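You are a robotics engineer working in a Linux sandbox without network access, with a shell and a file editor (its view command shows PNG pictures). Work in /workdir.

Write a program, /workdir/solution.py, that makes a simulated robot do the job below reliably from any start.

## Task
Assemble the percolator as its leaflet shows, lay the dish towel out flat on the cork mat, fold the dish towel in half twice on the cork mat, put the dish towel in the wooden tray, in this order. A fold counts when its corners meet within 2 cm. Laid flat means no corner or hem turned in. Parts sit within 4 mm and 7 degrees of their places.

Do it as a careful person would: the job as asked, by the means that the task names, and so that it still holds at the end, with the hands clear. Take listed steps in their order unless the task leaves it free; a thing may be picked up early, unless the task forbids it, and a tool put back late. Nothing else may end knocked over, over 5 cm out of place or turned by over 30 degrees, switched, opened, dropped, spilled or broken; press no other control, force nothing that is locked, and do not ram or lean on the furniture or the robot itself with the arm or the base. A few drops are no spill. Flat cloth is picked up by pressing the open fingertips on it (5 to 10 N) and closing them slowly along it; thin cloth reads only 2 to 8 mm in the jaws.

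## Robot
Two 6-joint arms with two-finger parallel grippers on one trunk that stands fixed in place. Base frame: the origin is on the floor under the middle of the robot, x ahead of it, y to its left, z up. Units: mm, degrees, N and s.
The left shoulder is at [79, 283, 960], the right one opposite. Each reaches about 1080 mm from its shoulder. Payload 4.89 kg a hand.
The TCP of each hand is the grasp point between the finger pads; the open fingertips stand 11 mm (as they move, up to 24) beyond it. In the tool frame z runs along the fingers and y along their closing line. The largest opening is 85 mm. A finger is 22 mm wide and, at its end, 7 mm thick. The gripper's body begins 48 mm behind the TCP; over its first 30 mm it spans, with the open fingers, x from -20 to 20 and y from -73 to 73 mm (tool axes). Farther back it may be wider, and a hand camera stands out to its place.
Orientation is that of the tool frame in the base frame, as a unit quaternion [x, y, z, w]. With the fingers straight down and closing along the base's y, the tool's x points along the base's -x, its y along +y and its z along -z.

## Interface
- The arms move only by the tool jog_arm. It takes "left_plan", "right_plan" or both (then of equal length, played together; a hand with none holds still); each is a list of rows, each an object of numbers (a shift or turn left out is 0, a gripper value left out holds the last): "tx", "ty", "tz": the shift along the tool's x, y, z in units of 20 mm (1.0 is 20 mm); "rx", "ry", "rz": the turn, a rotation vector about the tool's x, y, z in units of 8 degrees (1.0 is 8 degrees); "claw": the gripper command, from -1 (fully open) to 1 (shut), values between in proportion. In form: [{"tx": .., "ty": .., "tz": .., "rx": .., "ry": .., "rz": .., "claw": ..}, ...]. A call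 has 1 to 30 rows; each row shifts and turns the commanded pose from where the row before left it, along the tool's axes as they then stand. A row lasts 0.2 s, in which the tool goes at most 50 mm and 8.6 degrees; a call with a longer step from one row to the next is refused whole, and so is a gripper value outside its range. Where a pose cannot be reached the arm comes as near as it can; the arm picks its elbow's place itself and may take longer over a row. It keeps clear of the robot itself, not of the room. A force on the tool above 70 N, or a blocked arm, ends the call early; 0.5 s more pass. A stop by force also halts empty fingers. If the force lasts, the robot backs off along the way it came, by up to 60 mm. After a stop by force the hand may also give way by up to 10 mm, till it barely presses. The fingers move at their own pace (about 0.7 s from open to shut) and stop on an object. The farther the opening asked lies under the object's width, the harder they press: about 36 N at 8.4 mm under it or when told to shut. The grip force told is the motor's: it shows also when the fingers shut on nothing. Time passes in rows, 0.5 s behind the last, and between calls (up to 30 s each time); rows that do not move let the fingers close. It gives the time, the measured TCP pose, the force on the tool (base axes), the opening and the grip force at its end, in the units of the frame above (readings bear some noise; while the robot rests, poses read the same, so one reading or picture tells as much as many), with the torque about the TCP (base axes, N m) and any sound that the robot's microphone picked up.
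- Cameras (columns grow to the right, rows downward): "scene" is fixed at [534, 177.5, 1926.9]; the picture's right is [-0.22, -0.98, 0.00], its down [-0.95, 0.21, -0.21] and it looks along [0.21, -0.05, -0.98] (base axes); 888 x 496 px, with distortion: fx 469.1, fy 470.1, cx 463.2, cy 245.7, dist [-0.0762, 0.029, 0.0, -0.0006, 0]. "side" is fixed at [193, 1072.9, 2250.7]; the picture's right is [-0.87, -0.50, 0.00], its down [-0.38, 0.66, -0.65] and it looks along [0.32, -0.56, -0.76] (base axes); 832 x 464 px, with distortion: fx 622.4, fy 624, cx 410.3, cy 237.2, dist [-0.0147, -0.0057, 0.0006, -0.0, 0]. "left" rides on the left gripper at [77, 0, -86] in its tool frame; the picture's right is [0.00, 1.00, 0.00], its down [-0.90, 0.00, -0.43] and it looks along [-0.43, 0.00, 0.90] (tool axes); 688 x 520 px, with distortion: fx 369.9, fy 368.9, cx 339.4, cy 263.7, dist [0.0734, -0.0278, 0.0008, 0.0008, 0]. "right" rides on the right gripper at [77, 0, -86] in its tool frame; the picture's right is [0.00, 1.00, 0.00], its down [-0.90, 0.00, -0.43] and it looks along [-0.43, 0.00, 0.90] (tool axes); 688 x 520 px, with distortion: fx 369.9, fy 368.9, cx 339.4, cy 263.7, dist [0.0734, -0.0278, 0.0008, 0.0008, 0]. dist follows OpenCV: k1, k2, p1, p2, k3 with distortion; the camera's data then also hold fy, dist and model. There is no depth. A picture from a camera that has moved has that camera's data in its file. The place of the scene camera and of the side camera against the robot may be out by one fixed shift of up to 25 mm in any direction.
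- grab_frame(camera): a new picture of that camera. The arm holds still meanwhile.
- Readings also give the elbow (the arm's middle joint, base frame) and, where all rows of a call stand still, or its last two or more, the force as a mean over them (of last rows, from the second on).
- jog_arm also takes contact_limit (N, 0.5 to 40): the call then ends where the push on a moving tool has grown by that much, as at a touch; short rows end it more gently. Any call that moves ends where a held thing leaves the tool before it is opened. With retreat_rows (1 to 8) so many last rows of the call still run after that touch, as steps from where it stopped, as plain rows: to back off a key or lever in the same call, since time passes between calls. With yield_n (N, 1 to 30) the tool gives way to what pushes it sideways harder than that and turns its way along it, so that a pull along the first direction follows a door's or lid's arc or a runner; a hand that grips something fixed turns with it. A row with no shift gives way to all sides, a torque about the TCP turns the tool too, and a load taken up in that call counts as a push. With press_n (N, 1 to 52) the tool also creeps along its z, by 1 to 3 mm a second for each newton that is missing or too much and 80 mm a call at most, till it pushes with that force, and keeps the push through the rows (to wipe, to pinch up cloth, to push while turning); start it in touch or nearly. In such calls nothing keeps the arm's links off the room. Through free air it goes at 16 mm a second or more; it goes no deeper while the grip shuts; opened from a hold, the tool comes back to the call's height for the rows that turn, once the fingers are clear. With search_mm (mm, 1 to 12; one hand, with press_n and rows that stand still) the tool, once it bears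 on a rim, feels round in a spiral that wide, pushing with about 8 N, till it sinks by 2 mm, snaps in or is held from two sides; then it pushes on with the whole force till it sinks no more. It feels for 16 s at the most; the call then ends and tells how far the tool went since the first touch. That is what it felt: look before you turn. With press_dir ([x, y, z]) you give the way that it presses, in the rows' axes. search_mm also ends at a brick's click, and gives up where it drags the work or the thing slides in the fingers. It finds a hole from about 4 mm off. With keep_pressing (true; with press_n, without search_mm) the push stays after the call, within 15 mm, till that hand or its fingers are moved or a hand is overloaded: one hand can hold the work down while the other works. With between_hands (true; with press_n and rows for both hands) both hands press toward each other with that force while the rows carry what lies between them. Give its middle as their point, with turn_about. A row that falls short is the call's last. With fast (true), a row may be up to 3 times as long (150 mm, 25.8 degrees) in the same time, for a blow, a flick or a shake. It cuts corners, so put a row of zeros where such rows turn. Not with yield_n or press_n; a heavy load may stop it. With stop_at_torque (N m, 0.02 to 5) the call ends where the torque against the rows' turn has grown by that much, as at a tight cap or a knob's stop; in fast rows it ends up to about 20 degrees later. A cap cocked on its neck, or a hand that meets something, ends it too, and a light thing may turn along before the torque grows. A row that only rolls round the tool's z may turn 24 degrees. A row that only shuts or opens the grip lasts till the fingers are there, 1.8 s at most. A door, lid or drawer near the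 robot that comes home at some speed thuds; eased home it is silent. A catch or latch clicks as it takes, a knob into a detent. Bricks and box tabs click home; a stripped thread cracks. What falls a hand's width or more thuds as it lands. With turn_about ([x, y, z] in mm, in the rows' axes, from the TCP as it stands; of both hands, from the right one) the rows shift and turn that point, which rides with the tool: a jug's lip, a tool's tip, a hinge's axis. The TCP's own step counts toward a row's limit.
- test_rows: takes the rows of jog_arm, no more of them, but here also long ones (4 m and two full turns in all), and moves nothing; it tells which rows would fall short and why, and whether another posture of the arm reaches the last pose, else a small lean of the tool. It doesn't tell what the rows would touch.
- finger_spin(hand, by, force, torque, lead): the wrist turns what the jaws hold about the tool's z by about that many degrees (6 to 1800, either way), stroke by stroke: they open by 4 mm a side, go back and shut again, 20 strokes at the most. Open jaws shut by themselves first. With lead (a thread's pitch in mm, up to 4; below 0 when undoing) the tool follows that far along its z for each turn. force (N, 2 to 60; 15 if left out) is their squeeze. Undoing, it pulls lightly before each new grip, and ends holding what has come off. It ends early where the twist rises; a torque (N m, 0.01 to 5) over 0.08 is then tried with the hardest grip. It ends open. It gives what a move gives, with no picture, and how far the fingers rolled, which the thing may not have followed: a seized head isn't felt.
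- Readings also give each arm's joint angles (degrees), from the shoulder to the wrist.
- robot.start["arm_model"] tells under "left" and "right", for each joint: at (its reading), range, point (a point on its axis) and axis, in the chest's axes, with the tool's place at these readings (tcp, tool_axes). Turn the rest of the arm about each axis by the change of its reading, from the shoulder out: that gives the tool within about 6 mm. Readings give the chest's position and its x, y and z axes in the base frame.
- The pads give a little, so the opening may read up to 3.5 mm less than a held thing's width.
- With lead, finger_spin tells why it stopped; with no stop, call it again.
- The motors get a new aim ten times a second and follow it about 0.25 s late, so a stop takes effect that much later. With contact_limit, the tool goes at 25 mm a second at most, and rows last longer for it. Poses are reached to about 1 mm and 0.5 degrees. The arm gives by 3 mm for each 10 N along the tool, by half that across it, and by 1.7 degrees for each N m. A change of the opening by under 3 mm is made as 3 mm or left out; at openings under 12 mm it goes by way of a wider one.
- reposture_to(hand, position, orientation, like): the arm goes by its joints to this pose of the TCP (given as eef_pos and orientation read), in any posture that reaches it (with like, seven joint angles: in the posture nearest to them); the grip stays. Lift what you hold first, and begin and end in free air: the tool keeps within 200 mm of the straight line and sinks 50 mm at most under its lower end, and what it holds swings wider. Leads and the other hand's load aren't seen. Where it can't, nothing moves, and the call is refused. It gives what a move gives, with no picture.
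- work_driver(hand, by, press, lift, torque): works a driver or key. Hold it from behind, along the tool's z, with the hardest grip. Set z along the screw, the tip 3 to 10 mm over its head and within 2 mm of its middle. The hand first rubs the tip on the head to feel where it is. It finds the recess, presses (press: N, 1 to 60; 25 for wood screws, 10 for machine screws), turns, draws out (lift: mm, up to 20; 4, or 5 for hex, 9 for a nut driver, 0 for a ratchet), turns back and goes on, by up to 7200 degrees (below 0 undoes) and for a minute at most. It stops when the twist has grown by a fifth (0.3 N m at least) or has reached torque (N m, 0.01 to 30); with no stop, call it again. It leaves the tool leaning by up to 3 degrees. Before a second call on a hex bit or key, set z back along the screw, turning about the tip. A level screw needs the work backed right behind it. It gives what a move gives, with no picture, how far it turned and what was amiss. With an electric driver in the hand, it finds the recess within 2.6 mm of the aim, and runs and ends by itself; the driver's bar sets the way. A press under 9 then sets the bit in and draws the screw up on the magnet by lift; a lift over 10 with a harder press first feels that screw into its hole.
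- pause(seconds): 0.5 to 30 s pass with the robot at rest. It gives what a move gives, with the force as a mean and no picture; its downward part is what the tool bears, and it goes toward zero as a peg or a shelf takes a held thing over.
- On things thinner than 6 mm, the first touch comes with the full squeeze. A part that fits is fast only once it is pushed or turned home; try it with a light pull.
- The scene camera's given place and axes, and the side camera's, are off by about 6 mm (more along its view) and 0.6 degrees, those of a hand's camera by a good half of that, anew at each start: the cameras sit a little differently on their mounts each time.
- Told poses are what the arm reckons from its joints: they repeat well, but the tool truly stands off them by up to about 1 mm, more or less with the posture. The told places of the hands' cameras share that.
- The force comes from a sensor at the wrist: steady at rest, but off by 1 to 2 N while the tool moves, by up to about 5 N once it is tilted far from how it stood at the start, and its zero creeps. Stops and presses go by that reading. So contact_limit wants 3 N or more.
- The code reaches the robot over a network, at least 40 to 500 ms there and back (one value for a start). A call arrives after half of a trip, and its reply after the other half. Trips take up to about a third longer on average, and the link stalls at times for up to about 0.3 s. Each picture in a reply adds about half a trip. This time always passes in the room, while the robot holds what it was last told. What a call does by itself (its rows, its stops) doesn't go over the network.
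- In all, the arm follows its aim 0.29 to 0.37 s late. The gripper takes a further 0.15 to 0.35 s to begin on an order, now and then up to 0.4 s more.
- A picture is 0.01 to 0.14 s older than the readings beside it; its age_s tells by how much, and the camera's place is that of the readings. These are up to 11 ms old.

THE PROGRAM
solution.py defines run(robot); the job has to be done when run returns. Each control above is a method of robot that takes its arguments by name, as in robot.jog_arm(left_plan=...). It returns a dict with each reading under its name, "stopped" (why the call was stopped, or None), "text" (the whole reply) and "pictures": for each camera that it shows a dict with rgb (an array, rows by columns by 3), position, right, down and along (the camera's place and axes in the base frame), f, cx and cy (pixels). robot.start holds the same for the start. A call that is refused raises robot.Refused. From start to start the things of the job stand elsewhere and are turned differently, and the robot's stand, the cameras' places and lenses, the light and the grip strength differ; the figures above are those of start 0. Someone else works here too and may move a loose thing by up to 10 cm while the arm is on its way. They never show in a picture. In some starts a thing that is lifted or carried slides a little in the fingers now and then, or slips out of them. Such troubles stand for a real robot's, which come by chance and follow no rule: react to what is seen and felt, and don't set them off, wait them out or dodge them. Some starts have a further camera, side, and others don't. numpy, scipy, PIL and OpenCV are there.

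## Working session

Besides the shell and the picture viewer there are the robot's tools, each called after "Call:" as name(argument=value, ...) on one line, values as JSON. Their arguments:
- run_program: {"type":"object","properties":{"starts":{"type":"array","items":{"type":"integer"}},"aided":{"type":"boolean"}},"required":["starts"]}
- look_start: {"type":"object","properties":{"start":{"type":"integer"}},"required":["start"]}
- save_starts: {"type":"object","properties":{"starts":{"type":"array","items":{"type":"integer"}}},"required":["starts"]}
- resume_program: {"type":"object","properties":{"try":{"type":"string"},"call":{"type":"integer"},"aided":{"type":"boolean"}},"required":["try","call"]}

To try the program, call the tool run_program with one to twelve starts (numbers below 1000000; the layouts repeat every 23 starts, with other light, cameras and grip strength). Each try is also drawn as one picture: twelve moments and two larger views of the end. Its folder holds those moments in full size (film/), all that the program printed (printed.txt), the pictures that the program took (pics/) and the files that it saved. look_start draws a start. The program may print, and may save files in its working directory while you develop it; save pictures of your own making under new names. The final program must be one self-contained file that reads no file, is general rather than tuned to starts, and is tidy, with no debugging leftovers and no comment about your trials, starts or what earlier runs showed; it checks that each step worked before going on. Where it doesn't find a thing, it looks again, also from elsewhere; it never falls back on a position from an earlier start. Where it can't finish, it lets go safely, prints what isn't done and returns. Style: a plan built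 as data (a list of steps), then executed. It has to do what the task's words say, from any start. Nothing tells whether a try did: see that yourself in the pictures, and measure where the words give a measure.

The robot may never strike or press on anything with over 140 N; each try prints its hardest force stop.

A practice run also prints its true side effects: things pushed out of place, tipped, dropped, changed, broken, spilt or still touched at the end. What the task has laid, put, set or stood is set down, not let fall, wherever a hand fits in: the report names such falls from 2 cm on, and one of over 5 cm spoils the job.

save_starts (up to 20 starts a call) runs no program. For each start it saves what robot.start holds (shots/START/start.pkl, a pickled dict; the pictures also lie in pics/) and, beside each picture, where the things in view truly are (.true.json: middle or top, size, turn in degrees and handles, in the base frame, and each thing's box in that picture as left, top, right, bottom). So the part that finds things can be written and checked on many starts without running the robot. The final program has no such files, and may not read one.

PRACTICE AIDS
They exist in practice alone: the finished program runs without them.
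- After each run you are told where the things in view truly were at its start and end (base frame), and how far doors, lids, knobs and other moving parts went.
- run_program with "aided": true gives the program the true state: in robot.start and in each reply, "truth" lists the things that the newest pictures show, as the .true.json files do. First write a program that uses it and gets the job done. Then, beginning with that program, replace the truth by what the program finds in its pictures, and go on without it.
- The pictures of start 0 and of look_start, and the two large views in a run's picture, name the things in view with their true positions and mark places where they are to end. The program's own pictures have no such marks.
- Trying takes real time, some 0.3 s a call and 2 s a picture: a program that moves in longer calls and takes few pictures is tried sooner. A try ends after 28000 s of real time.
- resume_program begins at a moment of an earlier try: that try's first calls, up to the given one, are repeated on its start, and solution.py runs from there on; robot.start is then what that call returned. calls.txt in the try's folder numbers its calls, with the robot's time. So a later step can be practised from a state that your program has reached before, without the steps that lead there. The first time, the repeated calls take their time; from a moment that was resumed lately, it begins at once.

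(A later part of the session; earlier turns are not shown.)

```bash
cd /workdir; cat > show_truth.py <<'E'
import json,pickle,glob,sys
for s in range(40):
    try: d=json.load(open(f'shots/{s}/pics/000_scene.true.json'))
    except: continue
    st=pickle.load(open(f'shots/{s}/start.pkl','rb'))
    print('---',s,list(st['pictures'].keys()), st['left_eef_pos'], st['right_eef_pos'], st['chest position'], st['pictures']['scene']['position'])
    for t in d['things']:
        t=dict(t); t.pop('box',None); print('   ',*[f'{v}' for k,v in t.items()])
E
python3 show_truth.py | head -230; python3 -c "
import pickle
st=pickle.load(open('shots/0/start.pkl','rb'))
for k,v in st.items():
    if k!='pictures': print(k,v)
print({k:(v if k!='rgb' else v.shape) for k,v in st['pictures']['left'].items()})
"
```

```text
--- 0 ['scene', 'right', 'left', 'side'] [580.4, 356.2, 1070.1] [548.8, -113.7, 1072.6] [0.1, 0.1, 959.9] [ 534.   177.5 1926.9]
    coffee pot [943.0, 353.0, 797.0] [143.0, 86.0, 115.0] -134.0 0 [740.0, 855.0]
    pump stem [707.0, 452.0, 804.0] [74.0, 74.0, 128.0] -167.0 0 [740.0, 868.0]
    coffee basket [647.0, 350.0, 758.0] [58.0, 58.0, 36.0] 124.0 0 [740.0, 776.0]
    spreader plate [749.0, 311.0, 746.0] [58.0, 58.0, 12.0] 102.0 0 [740.0, 752.0]
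    coffee pot lid [830.0, 506.0, 759.0] [90.0, 90.0, 39.0] 168.0 0 [740.0, 779.0]
    dish towel [829.0, 22.0, 765.0] [[914.0, -83.0, 745.0], [949.0, -56.0, 747.0], [726.0, 111.0, 750.0], [711.0, 49.0, 758.0]] 812.0 [[726.0, 111.0, 750.0], [790.0, 33.0, 745.0], [949.0, -56.0, 747.0], [806.0, -34.0, 760.0]] 0.2
    cork mat [810.0, -10.0, 744.0] [560.0, 400.0] -90.0
    wooden tray [790.0, -433.0, 746.0] [210.0, 270.0] -90.0
--- 1 ['scene', 'right', 'left', 'side'] [539.1, 389.4, 1038.2] [549.3, -115.0, 1036.1] [-0.1, 0.0, 960.1] [ 566.3  301.6 1854.4]
    coffee pot [945.0, 334.0, 797.0] [143.0, 86.0, 115.0] 3.0 0 [740.0, 855.0]
    pump stem [669.0, 419.0, 804.0] [74.0, 74.0, 128.0] -92.0 0 [740.0, 868.0]
    coffee basket [661.0, 321.0, 758.0] [58.0, 58.0, 36.0] -96.0 0 [740.0, 776.0]
    spreader plate [808.0, 314.0, 746.0] [58.0, 58.0, 12.0] 24.0 0 [740.0, 752.0]
    coffee pot lid [780.0, 451.0, 759.0] [90.0, 90.0, 39.0] 84.0 0 [740.0, 779.0]
    dish towel [820.0, -47.0, 766.0] [[807.0, -158.0, 768.0], [920.0, -133.0, 746.0], [863.0, 6.0, 745.0], [691.0, 6.0, 745.0]] 821.0 [[691.0, 6.0, 745.0], [785.0, -42.0, 745.0], [925.0, -106.0, 748.0], [745.0, -94.0, 747.0]] 0.22
    cork mat [810.0, -10.0, 744.0] [560.0, 400.0] -90.0
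    wooden tray [790.0, -433.0, 746.0] [210.0, 270.0] -90.0
--- 2 ['scene', 'right', 'left', 'side'] [627.0, 403.5, 1101.2] [554.5, -80.8, 1099.7] [-0.0, 0.0, 960.0] [ 334.9 -102.5 2252.1]
    coffee pot [930.0, 392.0, 797.0] [143.0, 86.0, 115.0] 65.0 0 [740.0, 855.0]
    pump stem [697.0, 555.0, 804.0] [74.0, 74.0, 128.0] 10.0 0 [740.0, 868.0]
    coffee basket [672.0, 450.0, 758.0] [58.0, 58.0, 36.0] 102.0 0 [740.0, 776.0]
    spreader plate [793.0, 398.0, 746.0] [58.0, 58.0, 12.0] -170.0 0 [740.0, 752.0]
    coffee pot lid [833.0, 560.0, 759.0] [90.0, 90.0, 39.0] -136.0 0 [740.0, 779.0]
    dish towel [831.0, 94.0, 765.0] [[839.0, 28.0, 762.0], [962.0, 106.0, 745.0], [810.0, 177.0, 766.0], [706.0, 59.0, 760.0]] 803.0 [[706.0, 59.0, 760.0], [794.0, 73.0, 745.0], [962.0, 106.0, 745.0], [770.0, 143.0, 750.0]] 0.19
    cork mat [810.0, 40.0, 744.0] [560.0, 400.0] -90.0
    wooden tray [790.0, -383.0, 746.0] [210.0, 270.0] -90.0
--- 3 ['scene', 'right', 'left', 'side'] [588.0, 430.9, 1102.7] [554.1, -82.4, 1045.9] [-0.0, -0.1, 960.0] [ 534.1 -320.  1863. ]
    coffee pot [936.0, 387.0, 797.0] [143.0, 86.0, 115.0] 5.0 0 [740.0, 855.0]
    pump stem [652.0, 421.0, 804.0] [74.0, 74.0, 128.0] -82.0 0 [740.0, 868.0]
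    coffee basket [737.0, 534.0, 758.0] [58.0, 58.0, 36.0] 100.0 0 [740.0, 776.0]
    spreader plate [745.0, 384.0, 746.0] [58.0, 58.0, 12.0] -94.0 0 [740.0, 752.0]
    coffee pot lid [851.0, 510.0, 759.0] [90.0, 90.0, 39.0] 159.0 0 [740.0, 779.0]
    dish towel [794.0, 7.0, 770.0] [[896.0, -31.0, 753.0], [928.0, -1.0, 755.0], [665.0, 28.0, 749.0], [689.0, -17.0, 746.0]] 820.0 [[665.0, 28.0, 749.0], [755.0, -4.0, 745.0], [913.0, 19.0, 745.0], [748.0, 23.0, 808.0]] 0.15
    cork mat [810.0, 40.0, 744.0] [560.0, 400.0] -90.0
    wooden tray [790.0, -383.0, 746.0] [210.0, 270.0] -90.0
--- 4 ['scene', 'right', 'left', 'side'] [504.1, 315.8, 1058.5] [535.9, -166.0, 1096.7] [-0.1, -0.2, 960.0] [ 527.9  -58.6 1916. ]
    coffee pot [943.0, 397.0, 797.0] [143.0, 86.0, 115.0] 62.0 0 [740.0, 855.0]
    pump stem [687.0, 482.0, 804.0] [74.0, 74.0, 128.0] 20.0 0 [740.0, 868.0]
    coffee basket [695.0, 328.0, 758.0] [58.0, 58.0, 36.0] -116.0 0 [740.0, 776.0]
    spreader plate [787.0, 323.0, 746.0] [58.0, 58.0, 12.0] 159.0 0 [740.0, 752.0]
    coffee pot lid [802.0, 436.0, 759.0] [90.0, 90.0, 39.0] -175.0 0 [740.0, 779.0]
    dish towel [849.0, -33.0, 767.0] [[908.0, -125.0, 770.0], [1021.0, -33.0, 745.0], [793.0, 13.0, 771.0], [723.0, -51.0, 745.0]] 819.0 [[723.0, -51.0, 745.0], [824.0, -51.0, 747.0], [1021.0, -33.0, 745.0], [833.0, -127.0, 745.0]] 0.21
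    cork mat [810.0, -10.0, 744.0] [560.0, 400.0] -90.0
    wooden tray [790.0, -433.0, 746.0] [210.0, 270.0] -90.0
--- 5 ['scene', 'right', 'left', 'side'] [516.7, 313.5, 1125.3] [602.9, -173.3, 1092.8] [0.0, 0.0, 960.0] [ 466.2  -92.1 1946.6]
    coffee pot [945.0, 302.0, 797.0] [143.0, 86.0, 115.0] -83.0 0 [740.0, 855.0]
    pump stem [682.0, 471.0, 804.0] [74.0, 74.0, 128.0] -143.0 0 [740.0, 868.0]
    coffee basket [662.0, 360.0, 758.0] [58.0, 58.0, 36.0] 142.0 0 [740.0, 776.0]
    spreader plate [799.0, 358.0, 746.0] [58.0, 58.0, 12.0] 84.0 0 [740.0, 752.0]
    coffee pot lid [943.0, 461.0, 759.0] [90.0, 90.0, 39.0] 109.0 0 [740.0, 779.0]
    dish towel [814.0, -64.0, 769.0] [[924.0, -159.0, 746.0], [949.0, -107.0, 747.0], [711.0, 2.0, 751.0], [705.0, -51.0, 746.0]] 823.0 [[711.0, 2.0, 751.0], [782.0, -65.0, 745.0], [949.0, -107.0, 747.0], [780.0, -33.0, 805.0]] 0.17
    cork mat [810.0, -10.0, 744.0] [560.0, 400.0] -90.0
    wooden tray [790.0, -433.0, 746.0] [210.0, 270.0] -90.0
--- 6 ['scene', 'right', 'left', 'side'] [497.9, 347.2, 1089.1] [471.3, -54.8, 1109.7] [0.1, -0.1, 960.0] [ 376.  -217.8 2219.4]
    coffee pot [899.0, 437.0, 797.0] [143.0, 86.0, 115.0] -101.0 0 [740.0, 855.0]
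    pump stem [676.0, 582.0, 804.0] [74.0, 74.0, 128.0] -84.0 0 [740.0, 868.0]
    coffee basket [639.0, 445.0, 758.0] [58.0, 58.0, 36.0] -157.0 0 [740.0, 776.0]
    spreader plate [767.0, 464.0, 746.0] [58.0, 58.0, 12.0] -75.0 0 [740.0, 752.0]
    coffee pot lid [815.0, 593.0, 759.0] [90.0, 90.0, 39.0] -112.0 0 [740.0, 779.0]
    dish towel [844.0, 106.0, 765.0] [[798.0, 33.0, 745.0], [958.0, 41.0, 746.0], [896.0, 157.0, 766.0], [732.0, 153.0, 745.0]] 809.0 [[732.0, 153.0, 745.0], [829.0, 112.0, 746.0], [974.0, 81.0, 747.0], [798.0, 33.0, 745.0]] 0.19
    cork mat [810.0, 90.0, 744.0] [560.0, 400.0] -90.0
    wooden tray [790.0, -333.0, 746.0] [210.0, 270.0] -90.0
--- 7 ['scene', 'right', 'left', 'side'] [580.7, 519.7, 1024.1] [559.7, -32.2, 1044.6] [-0.0, -0.0, 960.1] [ 519.6   87.7 1945.6]
    coffee pot [907.0, 400.0, 797.0] [143.0, 86.0, 115.0] -8.0 0 [740.0, 855.0]
    pump stem [657.0, 534.0, 804.0] [74.0, 74.0, 128.0] 176.0 0 [740.0, 868.0]
    coffee basket [661.0, 424.0, 758.0] [58.0, 58.0, 36.0] -71.0 0 [740.0, 776.0]
    spreader plate [770.0, 366.0, 746.0] [58.0, 58.0, 12.0] 45.0 0 [740.0, 752.0]
    coffee pot lid [815.0, 577.0, 759.0] [90.0, 90.0, 39.0] 160.0 0 [740.0, 779.0]
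    dish towel [846.0, 116.0, 768.0] [[933.0, 55.0, 762.0], [981.0, 135.0, 745.0], [750.0, 142.0, 796.0], [718.0, 92.0, 747.0]] 817.0 [[718.0, 92.0, 747.0], [821.0, 95.0, 745.0], [985.0, 114.0, 745.0], [822.0, 55.0, 745.0]] 0.19
    cork mat [810.0, 40.0, 744.0] [560.0, 400.0] -90.0
    wooden tray [790.0, -383.0, 746.0] [210.0, 270.0] -90.0
--- 8 ['scene', 'right', 'left', 'side'] [564.3, 542.6, 1113.9] [556.3, -66.9, 1101.7] [-0.1, -0.1, 959.9] [ 499.2  259.9 1919.3]
    coffee pot [930.0, 506.0, 797.0] [143.0, 86.0, 115.0] 98.0 0 [740.0, 855.0]
    pump stem [640.0, 559.0, 804.0] [74.0, 74.0, 128.0] 67.0 0 [740.0, 868.0]
    coffee basket [625.0, 428.0, 758.0] [58.0, 58.0, 36.0] 107.0 0 [740.0, 776.0]
    spreader plate [761.0, 447.0, 746.0] [58.0, 58.0, 12.0] 117.0 0 [740.0, 752.0]
    coffee pot lid [767.0, 607.0, 759.0] [90.0, 90.0, 39.0] 120.0 0 [740.0, 779.0]
    dish towel [803.0, 45.0, 768.0] [[798.0, -50.0, 745.0], [961.0, 14.0, 750.0], [811.0, 122.0, 752.0], [675.0, 40.0, 762.0]] 828.0 [[675.0, 40.0, 762.0], [774.0, 29.0, 755.0], [961.0, 14.0, 750.0], [798.0, -50.0, 745.0]] 0.2
    cork mat [810.0, 90.0, 744.0] [560.0, 400.0] -90.0
    wooden tray [790.0, -333.0, 746.0] [210.0, 270.0] -90.0
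--- 9 ['scene', 'right', 'left', 'side'] [541.5, 356.9, 1025.7] [555.0, -79.8, 1076.3] [0.1, -0.1, 960.0] [ 448.9  -10.5 1923.6]
    coffee pot [903.0, 345.0, 797.0] [143.0, 86.0, 115.0] -7.0 0 [740.0, 855.0]
    pump stem [661.0, 485.0, 804.0] [74.0, 74.0, 128.0] -21.0 0 [740.0, 868.0]
    coffee basket [664.0, 331.0, 758.0] [58.0, 58.0, 36.0] -50.0 0 [740.0, 776.0]
    spreader plate [762.0, 335.0, 746.0] [58.0, 58.0, 12.0] 112.0 0 [740.0, 752.0]
    coffee pot lid [873.0, 476.0, 759.0] [90.0, 90.0, 39.0] -108.0 0 [740.0, 779.0]
    dish towel [829.0, -75.0, 769.0] [[866.0, -164.0, 756.0], [969.0, -115.0, 746.0], [838.0, -14.0, 768.0], [714.0, -47.0, 745.0]] 823.0 [[714.0, -47.0, 745.0], [814.0, -79.0, 752.0], [969.0, -115.0, 746.0], [810.0, -158.0, 745.0]] 0.19
    cork mat [810.0, -10.0, 744.0] [560.0, 400.0] -90.0
    wooden tray [790.0, -433.0, 746.0] [210.0, 270.0] -90.0
--- 10 ['scene', 'right', 'left', 'side'] [651.8, 374.1, 1120.0] [537.2, -161.3, 1121.4] [0.1, -0.0, 960.1] [ 521.8 -145.4 1921.2]
    coffee pot [936.0, 398.0, 797.0] [143.0, 86.0, 115.0] -148.0 0 [740.0, 855.0]
    pump stem [664.0, 463.0, 804.0] [74.0, 74.0, 128.0] -159.0 0 [740.0, 868.0]
    coffee basket [772.0, 534.0, 758.0] [58.0, 58.0, 36.0] -158.0 0 [740.0, 776.0]
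    spreader plate [678.0, 348.0, 746.0] [58.0, 58.0, 12.0] 71.0 0 [740.0, 752.0]
    coffee pot lid [789.0, 417.0, 759.0] [90.0, 90.0, 39.0] -177.0 0 [740.0, 779.0]
    dish towel [833.0, 55.0, 766.0] [[948.0, 18.0, 756.0], [947.0, 93.0, 745.0], [728.0, 72.0, 774.0], [706.0, 19.0, 745.0]] 803.0 [[706.0, 19.0, 745.0], [811.0, 37.0, 745.0], [981.0, 49.0, 745.0], [867.0, 104.0, 745.0]] 0.18
    cork mat [810.0, -10.0, 744.0] [560.0, 400.0] -90.0
    wooden tray [790.0, -433.0, 746.0] [210.0, 270.0] -90.0
--- 11 ['scene', 'right', 'left', 'side'] [550.1, 436.9, 1089.9] [544.3, -135.3, 1086.7] [-0.0, 0.1, 960.0] [ 445.9 -153.8 1889.4]
    coffee pot [918.0, 437.0, 797.0] [143.0, 86.0, 115.0] 87.0 0 [740.0, 855.0]
    pump stem [661.0, 491.0, 804.0] [74.0, 74.0, 128.0] -82.0 0 [740.0, 868.0]
    coffee basket [669.0, 351.0, 758.0] [58.0, 58.0, 36.0] 126.0 0 [740.0, 776.0]
    spreader plate [775.0, 357.0, 746.0] [58.0, 58.0, 12.0] -79.0 0 [740.0, 752.0]
    coffee pot lid [787.0, 477.0, 759.0] [90.0, 90.0, 39.0] 50.0 0 [740.0, 779.0]
    dish towel [812.0, -35.0, 767.0] [[941.0, -93.0, 760.0], [950.0, -41.0, 747.0], [714.0, 12.0, 745.0], [683.0, -23.0, 754.0]] 804.0 [[683.0, -23.0, 754.0], [784.0, -34.0, 745.0], [950.0, -41.0, 747.0], [787.0, -86.0, 782.0]] 0.2
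    cork mat [810.0, -10.0, 744.0] [560.0, 400.0] -90.0
    wooden tray [790.0, -433.0, 746.0] [210.0, 270.0] -90.0
--- 12 ['scene', 'right', 'left', 'side'] [534.4, 310.2, 1122.9] [550.9, -104.4, 1097.4] [0.1, 0.0, 960.0] [ 520.6  196.5 1922.4]
    coffee pot [929.0, 339.0, 797.0] [143.0, 86.0, 115.0] -35.0 0 [740.0, 855.0]
    pump stem [627.0, 490.0, 804.0] [74.0, 74.0, 128.0] 150.0 0 [740.0, 868.0]
    coffee basket [677.0, 357.0, 758.0] [58.0, 58.0, 36.0] 164.0 0 [740.0, 776.0]
    spreader plate [771.0, 349.0, 746.0] [58.0, 58.0, 12.0] -56.0 0 [740.0, 752.0]
    coffee pot lid [807.0, 512.0, 759.0] [90.0, 90.0, 39.0] -106.0 0 [740.0, 779.0]
    dish towel [825.0, -29.0, 770.0] [[935.0, -128.0, 765.0], [954.0, -68.0, 747.0], [702.0, 0.0, 746.0], [708.0, -56.0, 751.0]] 821.0 [[702.0, 0.0, 746.0], [800.0, -46.0, 746.0], [954.0, -68.0, 747.0], [772.0, -41.0, 803.0]] 0.18
    cork mat [810.0, -10.0, 744.0] [560.0, 400.0] -90.0
    wooden tray [790.0, -433.0, 746.0] [210.0, 270.0] -90.0
--- 13 ['scene', 'right', 'left', 'side'] [586.1, 331.2, 1067.4] [543.7, -136.4, 1040.2] [-0.1, -0.0, 960.0] [ 511.7 -297.9 1880.9]
    coffee pot [922.0, 369.0, 797.0] [143.0, 86.0, 115.0] -37.0 0 [740.0, 855.0]
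    pump stem [682.0, 469.0, 804.0] [74.0, 74.0, 128.0] -139.0 0 [740.0, 868.0]
    coffee basket [657.0, 360.0, 758.0] [58.0, 58.0, 36.0] -56.0 0 [740.0, 776.0]
    spreader plate [783.0, 362.0, 746.0] [58.0, 58.0, 12.0] -99.0 0 [740.0, 752.0]
    coffee pot lid [814.0, 513.0, 759.0] [90.0, 90.0, 39.0] 93.0 0 [740.0, 779.0]
    dish towel [805.0, 20.0, 765.0] [[892.0, -78.0, 754.0], [933.0, 13.0, 747.0], [760.0, 85.0, 754.0], [670.0, 39.0, 746.0]] 814.0 [[667.0, 53.0, 749.0], [764.0, 37.0, 745.0], [933.0, 13.0, 747.0], [764.0, 4.0, 804.0]] 0.21
    cork mat [810.0, -10.0, 744.0] [560.0, 400.0] -90.0
    wooden tray [790.0, -433.0, 746.0] [210.0, 270.0] -90.0
--- 14 ['scene', 'right', 'left', 'side'] [623.8, 461.7, 1045.8] [660.0, -241.5, 1037.3] [-0.2, -0.1, 960.1] [ 497.4  -38.9 1924. ]
    coffee pot [891.0, 314.0, 797.0] [143.0, 86.0, 115.0] -15.0 0 [740.0, 855.0]
    pump stem [723.0, 445.0, 804.0] [74.0, 74.0, 128.0] -17.0 0 [740.0, 868.0]
    coffee basket [633.0, 307.0, 758.0] [58.0, 58.0, 36.0] -15.0 0 [740.0, 776.0]
    spreader plate [730.0, 344.0, 746.0] [58.0, 58.0, 12.0] 110.0 0 [740.0, 752.0]
    coffee pot lid [833.0, 438.0, 759.0] [90.0, 90.0, 39.0] -87.0 0 [740.0, 779.0]
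    dish towel [849.0, -154.0, 766.0] [[948.0, -220.0, 753.0], [985.0, -183.0, 745.0], [745.0, -91.0, 760.0], [733.0, -100.0, 759.0]] 821.0 [[733.0, -100.0, 759.0], [814.0, -141.0, 745.0], [985.0, -183.0, 745.0], [802.0, -185.0, 797.0]] 0.17
    cork mat [810.0, -60.0, 744.0] [560.0, 400.0] -90.0
    wooden tray [790.0, -483.0, 746.0] [210.0, 270.0] -90.0
    wooden tray [790.0, -483.0, 757.0] [225.0, 285.0, 35.0] -90.0 0 [740.0, 775.0]
--- 15 ['scene', 'right', 'left', 'side'] [574.9, 330.5, 1098.5] [599.6, -100.9, 1051.4] [0.1, -0.1, 960.0] [ 429.1  379.8 2207. ]
    coffee pot [942.0, 317.0, 797.0] [143.0, 86.0, 115.0] -10.0 0 [740.0, 855.0]
    pump stem [716.0, 504.0, 804.0] [74.0, 74.0, 128.0] 6.0 0 [740.0, 868.0]
    coffee basket [696.0, 409.0, 758.0] [58.0, 58.0, 36.0] -68.0 0 [740.0, 776.0]
    spreader plate [788.0, 336.0, 746.0] [58.0, 58.0, 12.0] 70.0 0 [740.0, 752.0]
    coffee pot lid [850.0, 467.0, 759.0] [90.0, 90.0, 39.0] -58.0 0 [740.0, 779.0]
    dish towel [824.0, -51.0, 769.0] [[721.0, -87.0, 767.0], [956.0, -98.0, 754.0], [905.0, -11.0, 758.0], [687.0, -38.0, 747.0]] 823.0 [[687.0, -38.0, 747.0], [792.0, -63.0, 745.0], [955.0, -72.0, 745.0], [782.0, -22.0, 772.0]] 0.16
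    cork mat [810.0, -10.0, 744.0] [560.0, 400.0] -90.0
    wooden tray [790.0, -433.0, 746.0] [210.0, 270.0] -90.0
--- 16 ['scene', 'right', 'left', 'side'] [538.5, 322.6, 1051.3] [556.4, -67.5, 1083.9] [-0.1, 0.1, 960.1] [ 544.1   10.3 1942.4]
    coffee pot [918.0, 322.0, 797.0] [143.0, 86.0, 115.0] 49.0 0 [740.0, 855.0]
    pump stem [707.0, 497.0, 804.0] [74.0, 74.0, 128.0] 74.0 0 [740.0, 868.0]
    coffee basket [663.0, 364.0, 758.0] [58.0, 58.0, 36.0] -157.0 0 [740.0, 776.0]
    spreader plate [784.0, 392.0, 746.0] [58.0, 58.0, 12.0] 170.0 0 [740.0, 752.0]
    coffee pot lid [843.0, 506.0, 759.0] [90.0, 90.0, 39.0] 86.0 0 [740.0, 779.0]
    dish towel [850.0, -49.0, 766.0] [[953.0, -103.0, 745.0], [965.0, -35.0, 747.0], [715.0, -16.0, 745.0], [739.0, -66.0, 745.0]] 812.0 [[715.0, -16.0, 745.0], [800.0, -64.0, 745.0], [939.0, -98.0, 745.0], [803.0, -1.0, 758.0]] 0.2
    cork mat [810.0, -10.0, 744.0] [560.0, 400.0] -90.0
    wooden tray [790.0, -433.0, 746.0] [210.0, 270.0] -90.0
--- 17 ['scene', 'right', 'left', 'side'] [560.5, 421.2, 1101.1] [556.7, -62.5, 1073.2] [0.0, -0.1, 960.1] [ 454.6  134.7 1963.6]
    coffee pot [940.0, 421.0, 797.0] [143.0, 86.0, 115.0] -125.0 0 [740.0, 855.0]
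    pump stem [795.0, 514.0, 804.0] [74.0, 74.0, 128.0] 50.0 0 [740.0, 868.0]
    coffee basket [695.0, 452.0, 758.0] [58.0, 58.0, 36.0] 86.0 0 [740.0, 776.0]
    spreader plate [785.0, 401.0, 746.0] [58.0, 58.0, 12.0] -49.0 0 [740.0, 752.0]
    coffee pot lid [930.0, 598.0, 759.0] [90.0, 90.0, 39.0] 143.0 0 [740.0, 779.0]
    dish towel [835.0, 95.0, 766.0] [[925.0, -14.0, 745.0], [923.0, 109.0, 754.0], [714.0, 175.0, 756.0], [721.0, 142.0, 748.0]] 821.0 [[714.0, 175.0, 756.0], [790.0, 110.0, 745.0], [929.0, 15.0, 745.0], [866.0, 146.0, 755.0]] 0.19
    cork mat [810.0, 90.0, 744.0] [560.0, 400.0] -90.0
    wooden tray [790.0, -333.0, 746.0] [210.0, 270.0] -90.0
--- 18 ['scene', 'right', 'left', 'side'] [600.2, 322.4, 1124.0] [592.2, -160.6, 1106.0] [-0.1, 0.0, 960.0] [ 309.6 -246.4 2206.6]
    coffee pot [912.0, 325.0, 797.0] [143.0, 86.0, 115.0] 146.0 0 [740.0, 855.0]
    pump stem [668.0, 346.0, 804.0] [74.0, 74.0, 128.0] -88.0 0 [740.0, 868.0]
    coffee basket [670.0, 490.0, 758.0] [58.0, 58.0, 36.0] 30.0 0 [740.0, 776.0]
    spreader plate [762.0, 361.0, 746.0] [58.0, 58.0, 12.0] 87.0 0 [740.0, 752.0]
    coffee pot lid [814.0, 491.0, 759.0] [90.0, 90.0, 39.0] -177.0 0 [740.0, 779.0]
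    dish towel [777.0, -30.0, 769.0] [[879.0, -123.0, 745.0], [883.0, -110.0, 745.0], [706.0, 38.0, 745.0], [662.0, 15.0, 745.0]] 819.0 [[662.0, 15.0, 745.0], [748.0, -22.0, 745.0], [883.0, -110.0, 745.0], [735.0, -7.0, 804.0]] 0.17
    cork mat [810.0, -10.0, 744.0] [560.0, 400.0] -90.0
    wooden tray [790.0, -433.0, 746.0] [210.0, 270.0] -90.0
--- 19 ['scene', 'right', 'left', 'side'] [522.0, 324.6, 1058.7] [612.0, -247.7, 1022.8] [0.1, 0.0, 960.1] [ 497.2 -127.9 1956.1]
    coffee pot [858.0, 249.0, 797.0] [143.0, 86.0, 115.0] 108.0 0 [740.0, 855.0]
    pump stem [668.0, 326.0, 804.0] [74.0, 74.0, 128.0] 173.0 0 [740.0, 868.0]
    coffee basket [675.0, 232.0, 758.0] [58.0, 58.0, 36.0] -76.0 0 [740.0, 776.0]
    spreader plate [774.0, 409.0, 746.0] [58.0, 58.0, 12.0] -66.0 0 [740.0, 752.0]
    coffee pot lid [889.0, 416.0, 759.0] [90.0, 90.0, 39.0] -15.0 0 [740.0, 779.0]
    dish towel [772.0, -157.0, 765.0] [[749.0, -269.0, 750.0], [902.0, -169.0, 747.0], [801.0, -89.0, 760.0], [637.0, -138.0, 745.0]] 809.0 [[637.0, -138.0, 745.0], [733.0, -147.0, 745.0], [889.0, -113.0, 751.0], [722.0, -259.0, 745.0]] 0.24
    cork mat [810.0, -110.0, 744.0] [560.0, 400.0] -90.0
    wooden tray [790.0, -533.0, 746.0] [210.0, 270.0] -90.0
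    wooden tray [790.0, -533.0, 757.0] [225.0, 285.0, 35.0] -90.0 0 [740.0, 775.0]
--- 20 ['scene', 'right', 'left', 'side'] [563.9, 323.3, 1036.5] [539.0, -156.5, 1044.4] [-0.1, -0.1, 960.0] [ 472.  -423.4 1865.5]
    coffee pot [921.0, 246.0, 797.0] [143.0, 86.0, 115.0] 171.0 0 [740.0, 855.0]
    pump stem [646.0, 258.0, 804.0] [74.0, 74.0, 128.0] 145.0 0 [740.0, 868.0]
    coffee basket [693.0, 419.0, 758.0] [58.0, 58.0, 36.0] 180.0 0 [740.0, 776.0]
    spreader plate [791.0, 263.0, 746.0] [58.0, 58.0, 12.0] -178.0 0 [740.0, 752.0]
    coffee pot lid [823.0, 399.0, 759.0] [90.0, 90.0, 39.0] -81.0 0 [740.0, 779.0]
    dish towel [843.0, -179.0, 764.0] [[794.0, -278.0, 745.0], [956.0, -265.0, 745.0], [898.0, -124.0, 766.0], [759.0, -91.0, 766.0]] 803.0 [[759.0, -91.0, 766.0], [816.0, -155.0, 745.0], [962.0, -236.0, 747.0], [794.0, -278.0, 745.0]] 0.21
    cork mat [810.0, -110.0, 744.0] [560.0, 400.0] -90.0
    wooden tray [790.0, -533.0, 746.0] [210.0, 270.0] -90.0
--- 21 ['scene', 'right', 'left', 'side'] [528.5, 306.3, 1032.0] [547.3, -120.9, 1083.5] [0.0, -0.1, 960.0] [ 493.   -43.6 1941.7]
    coffee pot [900.0, 367.0, 797.0] [143.0, 86.0, 115.0] -7.0 0 [740.0, 855.0]
    pump stem [645.0, 519.0, 804.0] [74.0, 74.0, 128.0] 16.0 0 [740.0, 868.0]
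    coffee basket [656.0, 401.0, 758.0] [58.0, 58.0, 36.0] -11.0 0 [740.0, 776.0]
    spreader plate [750.0, 370.0, 746.0] [58.0, 58.0, 12.0] -10.0 0 [740.0, 752.0]
    coffee pot lid [844.0, 504.0, 759.0] [90.0, 90.0, 39.0] 137.0 0 [740.0, 779.0]
    dish towel [775.0, -63.0, 765.0] [[706.0, -146.0, 753.0], [869.0, -118.0, 772.0], [817.0, 6.0, 745.0], [663.0, -15.0, 755.0]] 810.0 [[663.0, -15.0, 755.0], [759.0, -58.0, 745.0], [890.0, -71.0, 745.0], [696.0, -136.0, 752.0]] 0.23
    cork mat [810.0, -10.0, 744.0] [560.0, 400.0] -90.0
    wooden tray [790.0, -433.0, 746.0] [210.0, 270.0] -90.0
--- 22 ['scene', 'right', 'left', 'side'] [634.0, 252.5, 1048.0] [514.0, -223.5, 1077.5] [-0.2, -0.0, 959.9] [ 604.6 -208.6 1925.5]
    coffee pot [882.0, 229.0, 797.0] [143.0, 86.0, 115.0] 106.0 0 [740.0, 855.0]
    pump stem [617.0, 334.0, 804.0] [74.0, 74.0, 128.0] -80.0 0 [740.0, 868.0]
    coffee basket [652.0, 215.0, 758.0] [58.0, 58.0, 36.0] -70.0 0 [740.0, 776.0]
    spreader plate [748.0, 235.0, 746.0] [58.0, 58.0, 12.0] -85.0 0 [740.0, 752.0]
    coffee pot lid [742.0, 381.0, 759.0] [90.0, 90.0, 39.0] -107.0 0 [740.0, 779.0]
    dish towel [827.0, -103.0, 766.0] [[910.0, -207.0, 760.0], [928.0, -149.0, 753.0], [710.0, -32.0, 745.0], [709.0, -52.0, 767.0]] 808.0 [[710.0, -32.0, 745.0], [797.0, -85.0, 745.0], [928.0, -149.0, 753.0], [749.0, -133.0, 745.0]] 0.21
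    cork mat [810.0, -110.0, 744.0] [560.0, 400.0] -90.0
    wooden tray [790.0, -533.0, 746.0] [210.0, 270.0] -90.0
--- 23 ['scene', 'right', 'left', 'side'] [558.9, 420.6, 1127.5] [618.1, -169.3, 1083.6] [-0.1, 0.0, 959.9] [ 491.2  271.4 1897.1]
    coffee pot [943.0, 353.0, 797.0] [143.0, 86.0, 115.0] -134.0 0 [740.0, 855.0]
    pump stem [707.0, 452.0, 804.0] [74.0, 74.0, 128.0] -167.0 0 [740.0, 868.0]
    coffee basket [647.0, 350.0, 758.0] [58.0, 58.0, 36.0] 124.0 0 [740.0, 776.0]
    spreader plate [749.0, 311.0, 746.0] [58.0, 58.0, 12.0] 102.0 0 [740.0, 752.0]
    coffee pot lid [830.0, 506.0, 759.0] [90.0, 90.0, 39.0] 168.0 0 [740.0, 779.0]
    dish towel [829.0, 22.0, 765.0] [[914.0, -83.0, 745.0], [949.0, -56.0, 747.0], [726.0, 111.0, 750.0], [711.0, 49.0, 758.0]] 812.0 [[726.0, 111.0, 750.0], [790.0, 33.0, 745.0], [949.0, -56.0, 747.0], [806.0, -34.0, 760.0]] 0.2
    cork mat [810.0, -10.0, 744.0] [560.0, 400.0] -90.0
    wooden tray [790.0, -433.0, 746.0] [210.0, 270.0] -90.0
--- 24 ['scene', 'right', 'left', 'side'] [519.2, 384.7, 1090.0] [587.3, -90.0, 1038.2] [0.0, 0.0, 959.8] [ 532.7   65.9 1899.7]
    coffee pot [945.0, 334.0, 797.0] [143.0, 86.0, 115.0] 3.0 0 [740.0, 855.0]
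    pump stem [669.0, 419.0, 804.0] [74.0, 74.0, 128.0] -92.0 0 [740.0, 868.0]
    coffee basket [661.0, 321.0, 758.0] [58.0, 58.0, 36.0] -96.0 0 [740.0, 776.0]
    spreader plate [808.0, 314.0, 746.0] [58.0, 58.0, 12.0] 24.0 0 [740.0, 752.0]
    coffee pot lid [780.0, 451.0, 759.0] [90.0, 90.0, 39.0] 84.0 0 [740.0, 779.0]
    dish towel [820.0, -47.0, 766.0] [[807.0, -158.0, 768.0], [920.0, -133.0, 746.0], [863.0, 6.0, 745.0], [691.0, 6.0, 745.0]] 821.0 [[691.0, 6.0, 745.0], [785.0, -42.0, 745.0], [925.0, -106.0, 748.0], [745.0, -94.0, 747.0]] 0.22
    cork mat [810.0, -10.0, 744.0] [560.0, 400.0] -90.0
    wooden tray [790.0, -433.0, 746.0] [210.0, 270.0] -90.0
--- 25 ['scene', 'right', 'left', 'side'] [534.5, 443.5, 1122.1] [627.7, -109.5, 1031.6] [0.1, -0.1, 960.0] [ 534.5  205.8 1941.7]
    coffee pot [930.0, 392.0, 797.0] [143.0, 86.0, 115.0] 65.0 0 [740.0, 855.0]
    pump stem [697.0, 555.0, 804.0] [74.0, 74.0, 128.0] 10.0 0 [740.0, 868.0]
stopped None
text time_s: 0.0
left_eef_pos: [580.4, 356.2, 1070.1]
left_orientation: [0.0, 1.0, 0.0, 0.0]
left_ft_force: [0.0, 0.0, 0.0]
left_moment: [0.0, 0.0, 0.0]
left_width: 85.3
left_grasp_force: 0.1
left_joint angles: [-7.9, 2.9, 0.0, 97.8, 100.7, 90.0, -7.8]
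left_elbow: [82.1, 415.8, 1383.9]
right_eef_pos: [548.8, -113.7, 1072.6]
right_orientation: [0.0, 1.0, 0.0, 0.0]
right_ft_force: [0.0, 0.0, 0.0]
right_moment: [0.0, 0.0, 0.0]
right_width: 85.3
right_grasp_force: 0.0
right_joint angles: [18.7, 10.1, 0.0, 89.3, 99.4, 90.0, 18.7]
right_elbow: [127.9, -390.0, 1377.8]
chest position: [0.1, 0.1, 959.9]
chest axes: [[1.0, -0.0004, 0.0], [0.0004, 1.0, 0.0], [0.0, 0.0, 1.0]]
time_s 0.0
left_eef_pos [580.4, 356.2, 1070.1]
left_orientation [0.0, 1.0, 0.0, 0.0]
left_ft_force [0.0, 0.0, 0.0]
left_moment [0.0, 0.0, 0.0]
left_width 85.3
left_grasp_force 0.1
left_joint angles [-7.9, 2.9, 0.0, 97.8, 100.7, 90.0, -7.8]
left_elbow [82.1, 415.8, 1383.9]
right_eef_pos [548.8, -113.7, 1072.6]
right_orientation [0.0, 1.0, 0.0, 0.0]
right_ft_force [0.0, 0.0, 0.0]
right_moment [0.0, 0.0, 0.0]
right_width 85.3
right_grasp_force 0.0
right_joint angles [18.7, 10.1, 0.0, 89.3, 99.4, 90.0, 18.7]
right_elbow [127.9, -390.0, 1377.8]
chest position [0.1, 0.1, 959.9]
chest axes [[1.0, -0.0004, 0.0], [0.0004, 1.0, 0.0], [0.0, 0.0, 1.0]]
arm_model {'left': {'at': [-7.86, 2.86, 0.0, 97.79, 100.66, 90.01, -7.84], 'range': [[-170.0, 170.0], [-95.0, 112.0], [0.0, 0.0], [2.0, 164.0], [-66.0, 273.0], [-170.0, 170.0], [-175.0, 175.0]], 'point': [[60.0, 420.0, 0.0], [78.9, 283.3, 0.0], [78.9, 283.3, 0.0], [82.0, 416.0, 424.5], [463.6, 468.6, 352.0], [481.0, 342.8, 352.0], [580.0, 356.5, 252.0]], 'axis': [[0.0, 0.0, -1.0], [-0.1367, 0.9906, 0.0], [0.0, 0.0, 0.0], [-0.1367, 0.9906, 0.0], [0.1367, -0.9906, 0.0], [0.9906, 0.1367, 0.0], [0.0, -0.0001, 1.0]], 'slides': [False, False, False, False, False, False, False], 'tcp': [580.0, 356.5, 109.9], 'tool_axes': [[-1.0, -0.0004, 0.0], [-0.0004, 1.0, 0.0001], [0.0, 0.0001, -1.0]]}, 'right': {'at': [18.66, 10.08, 0.0, 89.31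, 99.42, 89.97, 18.67], 'range': [[-170.0, 170.0], [-95.0, 112.0], [0.0, 0.0], [2.0, 164.0], [-66.0, 273.0], [-170.0, 170.0], [-175.0, 175.0]], 'point': [[60.0, -420.0, 0.0], [15.8, -289.3, 0.0], [15.8, -289.3, 0.0], [128.2, -389.6, 418.4], [494.6, -265.8, 354.5], [454.0, -145.5, 354.5], [548.8, -113.4, 254.6]], 'axis': [[0.0, 0.0, 1.0], [-0.32, 0.9474, 0.0], [0.0, 0.0, 0.0], [-0.32, 0.9474, 0.0], [0.32, -0.9474, 0.0], [-0.9474, -0.32, -0.0006], [0.0004, 0.0007, -1.0]], 'slides': [False, False, False, False, False, False, False], 'tcp': [548.8, -113.3, 112.5], 'tool_axes': [[-1.0, 0.0001, -0.0004], [0.0001, 1.0, 0.0007], [0.0004, 0.0007, -1.0]]}}
{'position': array([ 503. ,  356.5, 1156.4]), 'right': array([ 8.e-04,  1.e+00, -3.e-04]), 'down': array([ 9.024e-01, -7.000e-04,  4.310e-01]), 'along': array([ 4.310e-01, -7.000e-04, -9.024e-01]), 'f': 369.9, 'cx': 339.4, 'cy': 263.7, 'fy': 368.9, 'dist': array([ 0.0734, -0.0278,  0.0008,  0.0008,  0.    ]), 'model': 'radial', 'age_s': 0.04, 'rgb': (520, 688, 3)}Traceback (most recent call last):
  File "/workdir/show_truth.py", line 8, in <module>
    t=dict(t); t.pop('box',None); print('   ',*[f'{v}' for k,v in t.items()])
                                  ~~~~~^^^^^^^^^^^^^^^^^^^^^^^^^^^^^^^^^^^^^^
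BrokenPipeError: [Errno 32] Broken pipe
```

```bash
cd /workdir; mkdir -p v; cat > montage.py <<'E'
import sys,cv2,numpy as np
def montage(ims,cols,w=None):
    h=max(i.shape[0] for i in ims); W=max(i.shape[1] for i in ims)
    rows=(len(ims)+cols-1)//cols
    out=np.zeros((rows*h,cols*W,3),np.uint8)
    for k,i in enumerate(ims):
        out[(k//cols)*h:(k//cols)*h+i.shape[0],(k%cols)*W:(k%cols)*W+i.shape[1]]=i
    if w: out=cv2.resize(out,(w,int(out.shape[0]*w/out.shape[1])),interpolation=cv2.INTER_AREA)
    return out
if __name__=='__main__':
    out=sys.argv[1]; cols=int(sys.argv[2]); w=int(sys.argv[3])
    ims=[]
    for f in sys.argv[4:]:
        i=cv2.imread(f); cv2.putText(i,f[-28:],(5,15),0,0.5,(0,255,255),1); ims.append(i)
    cv2.imwrite(out,montage(ims,cols,w))
E
python3 montage.py v/m.png 3 1900 shots/{1,2,3,6,8,14,15,19,20,22,25,30}/pics/000_scene.png
python3 - <<'E'
import cv2
i=cv2.imread('shots/0/pics/000_scene.png')[10:190,300:530]
cv2.imwrite('v/leaf.png',cv2.resize(i,None,fx=5,fy=5,interpolation=cv2.INTER_CUBIC))
E
```

```text
(no output)
```

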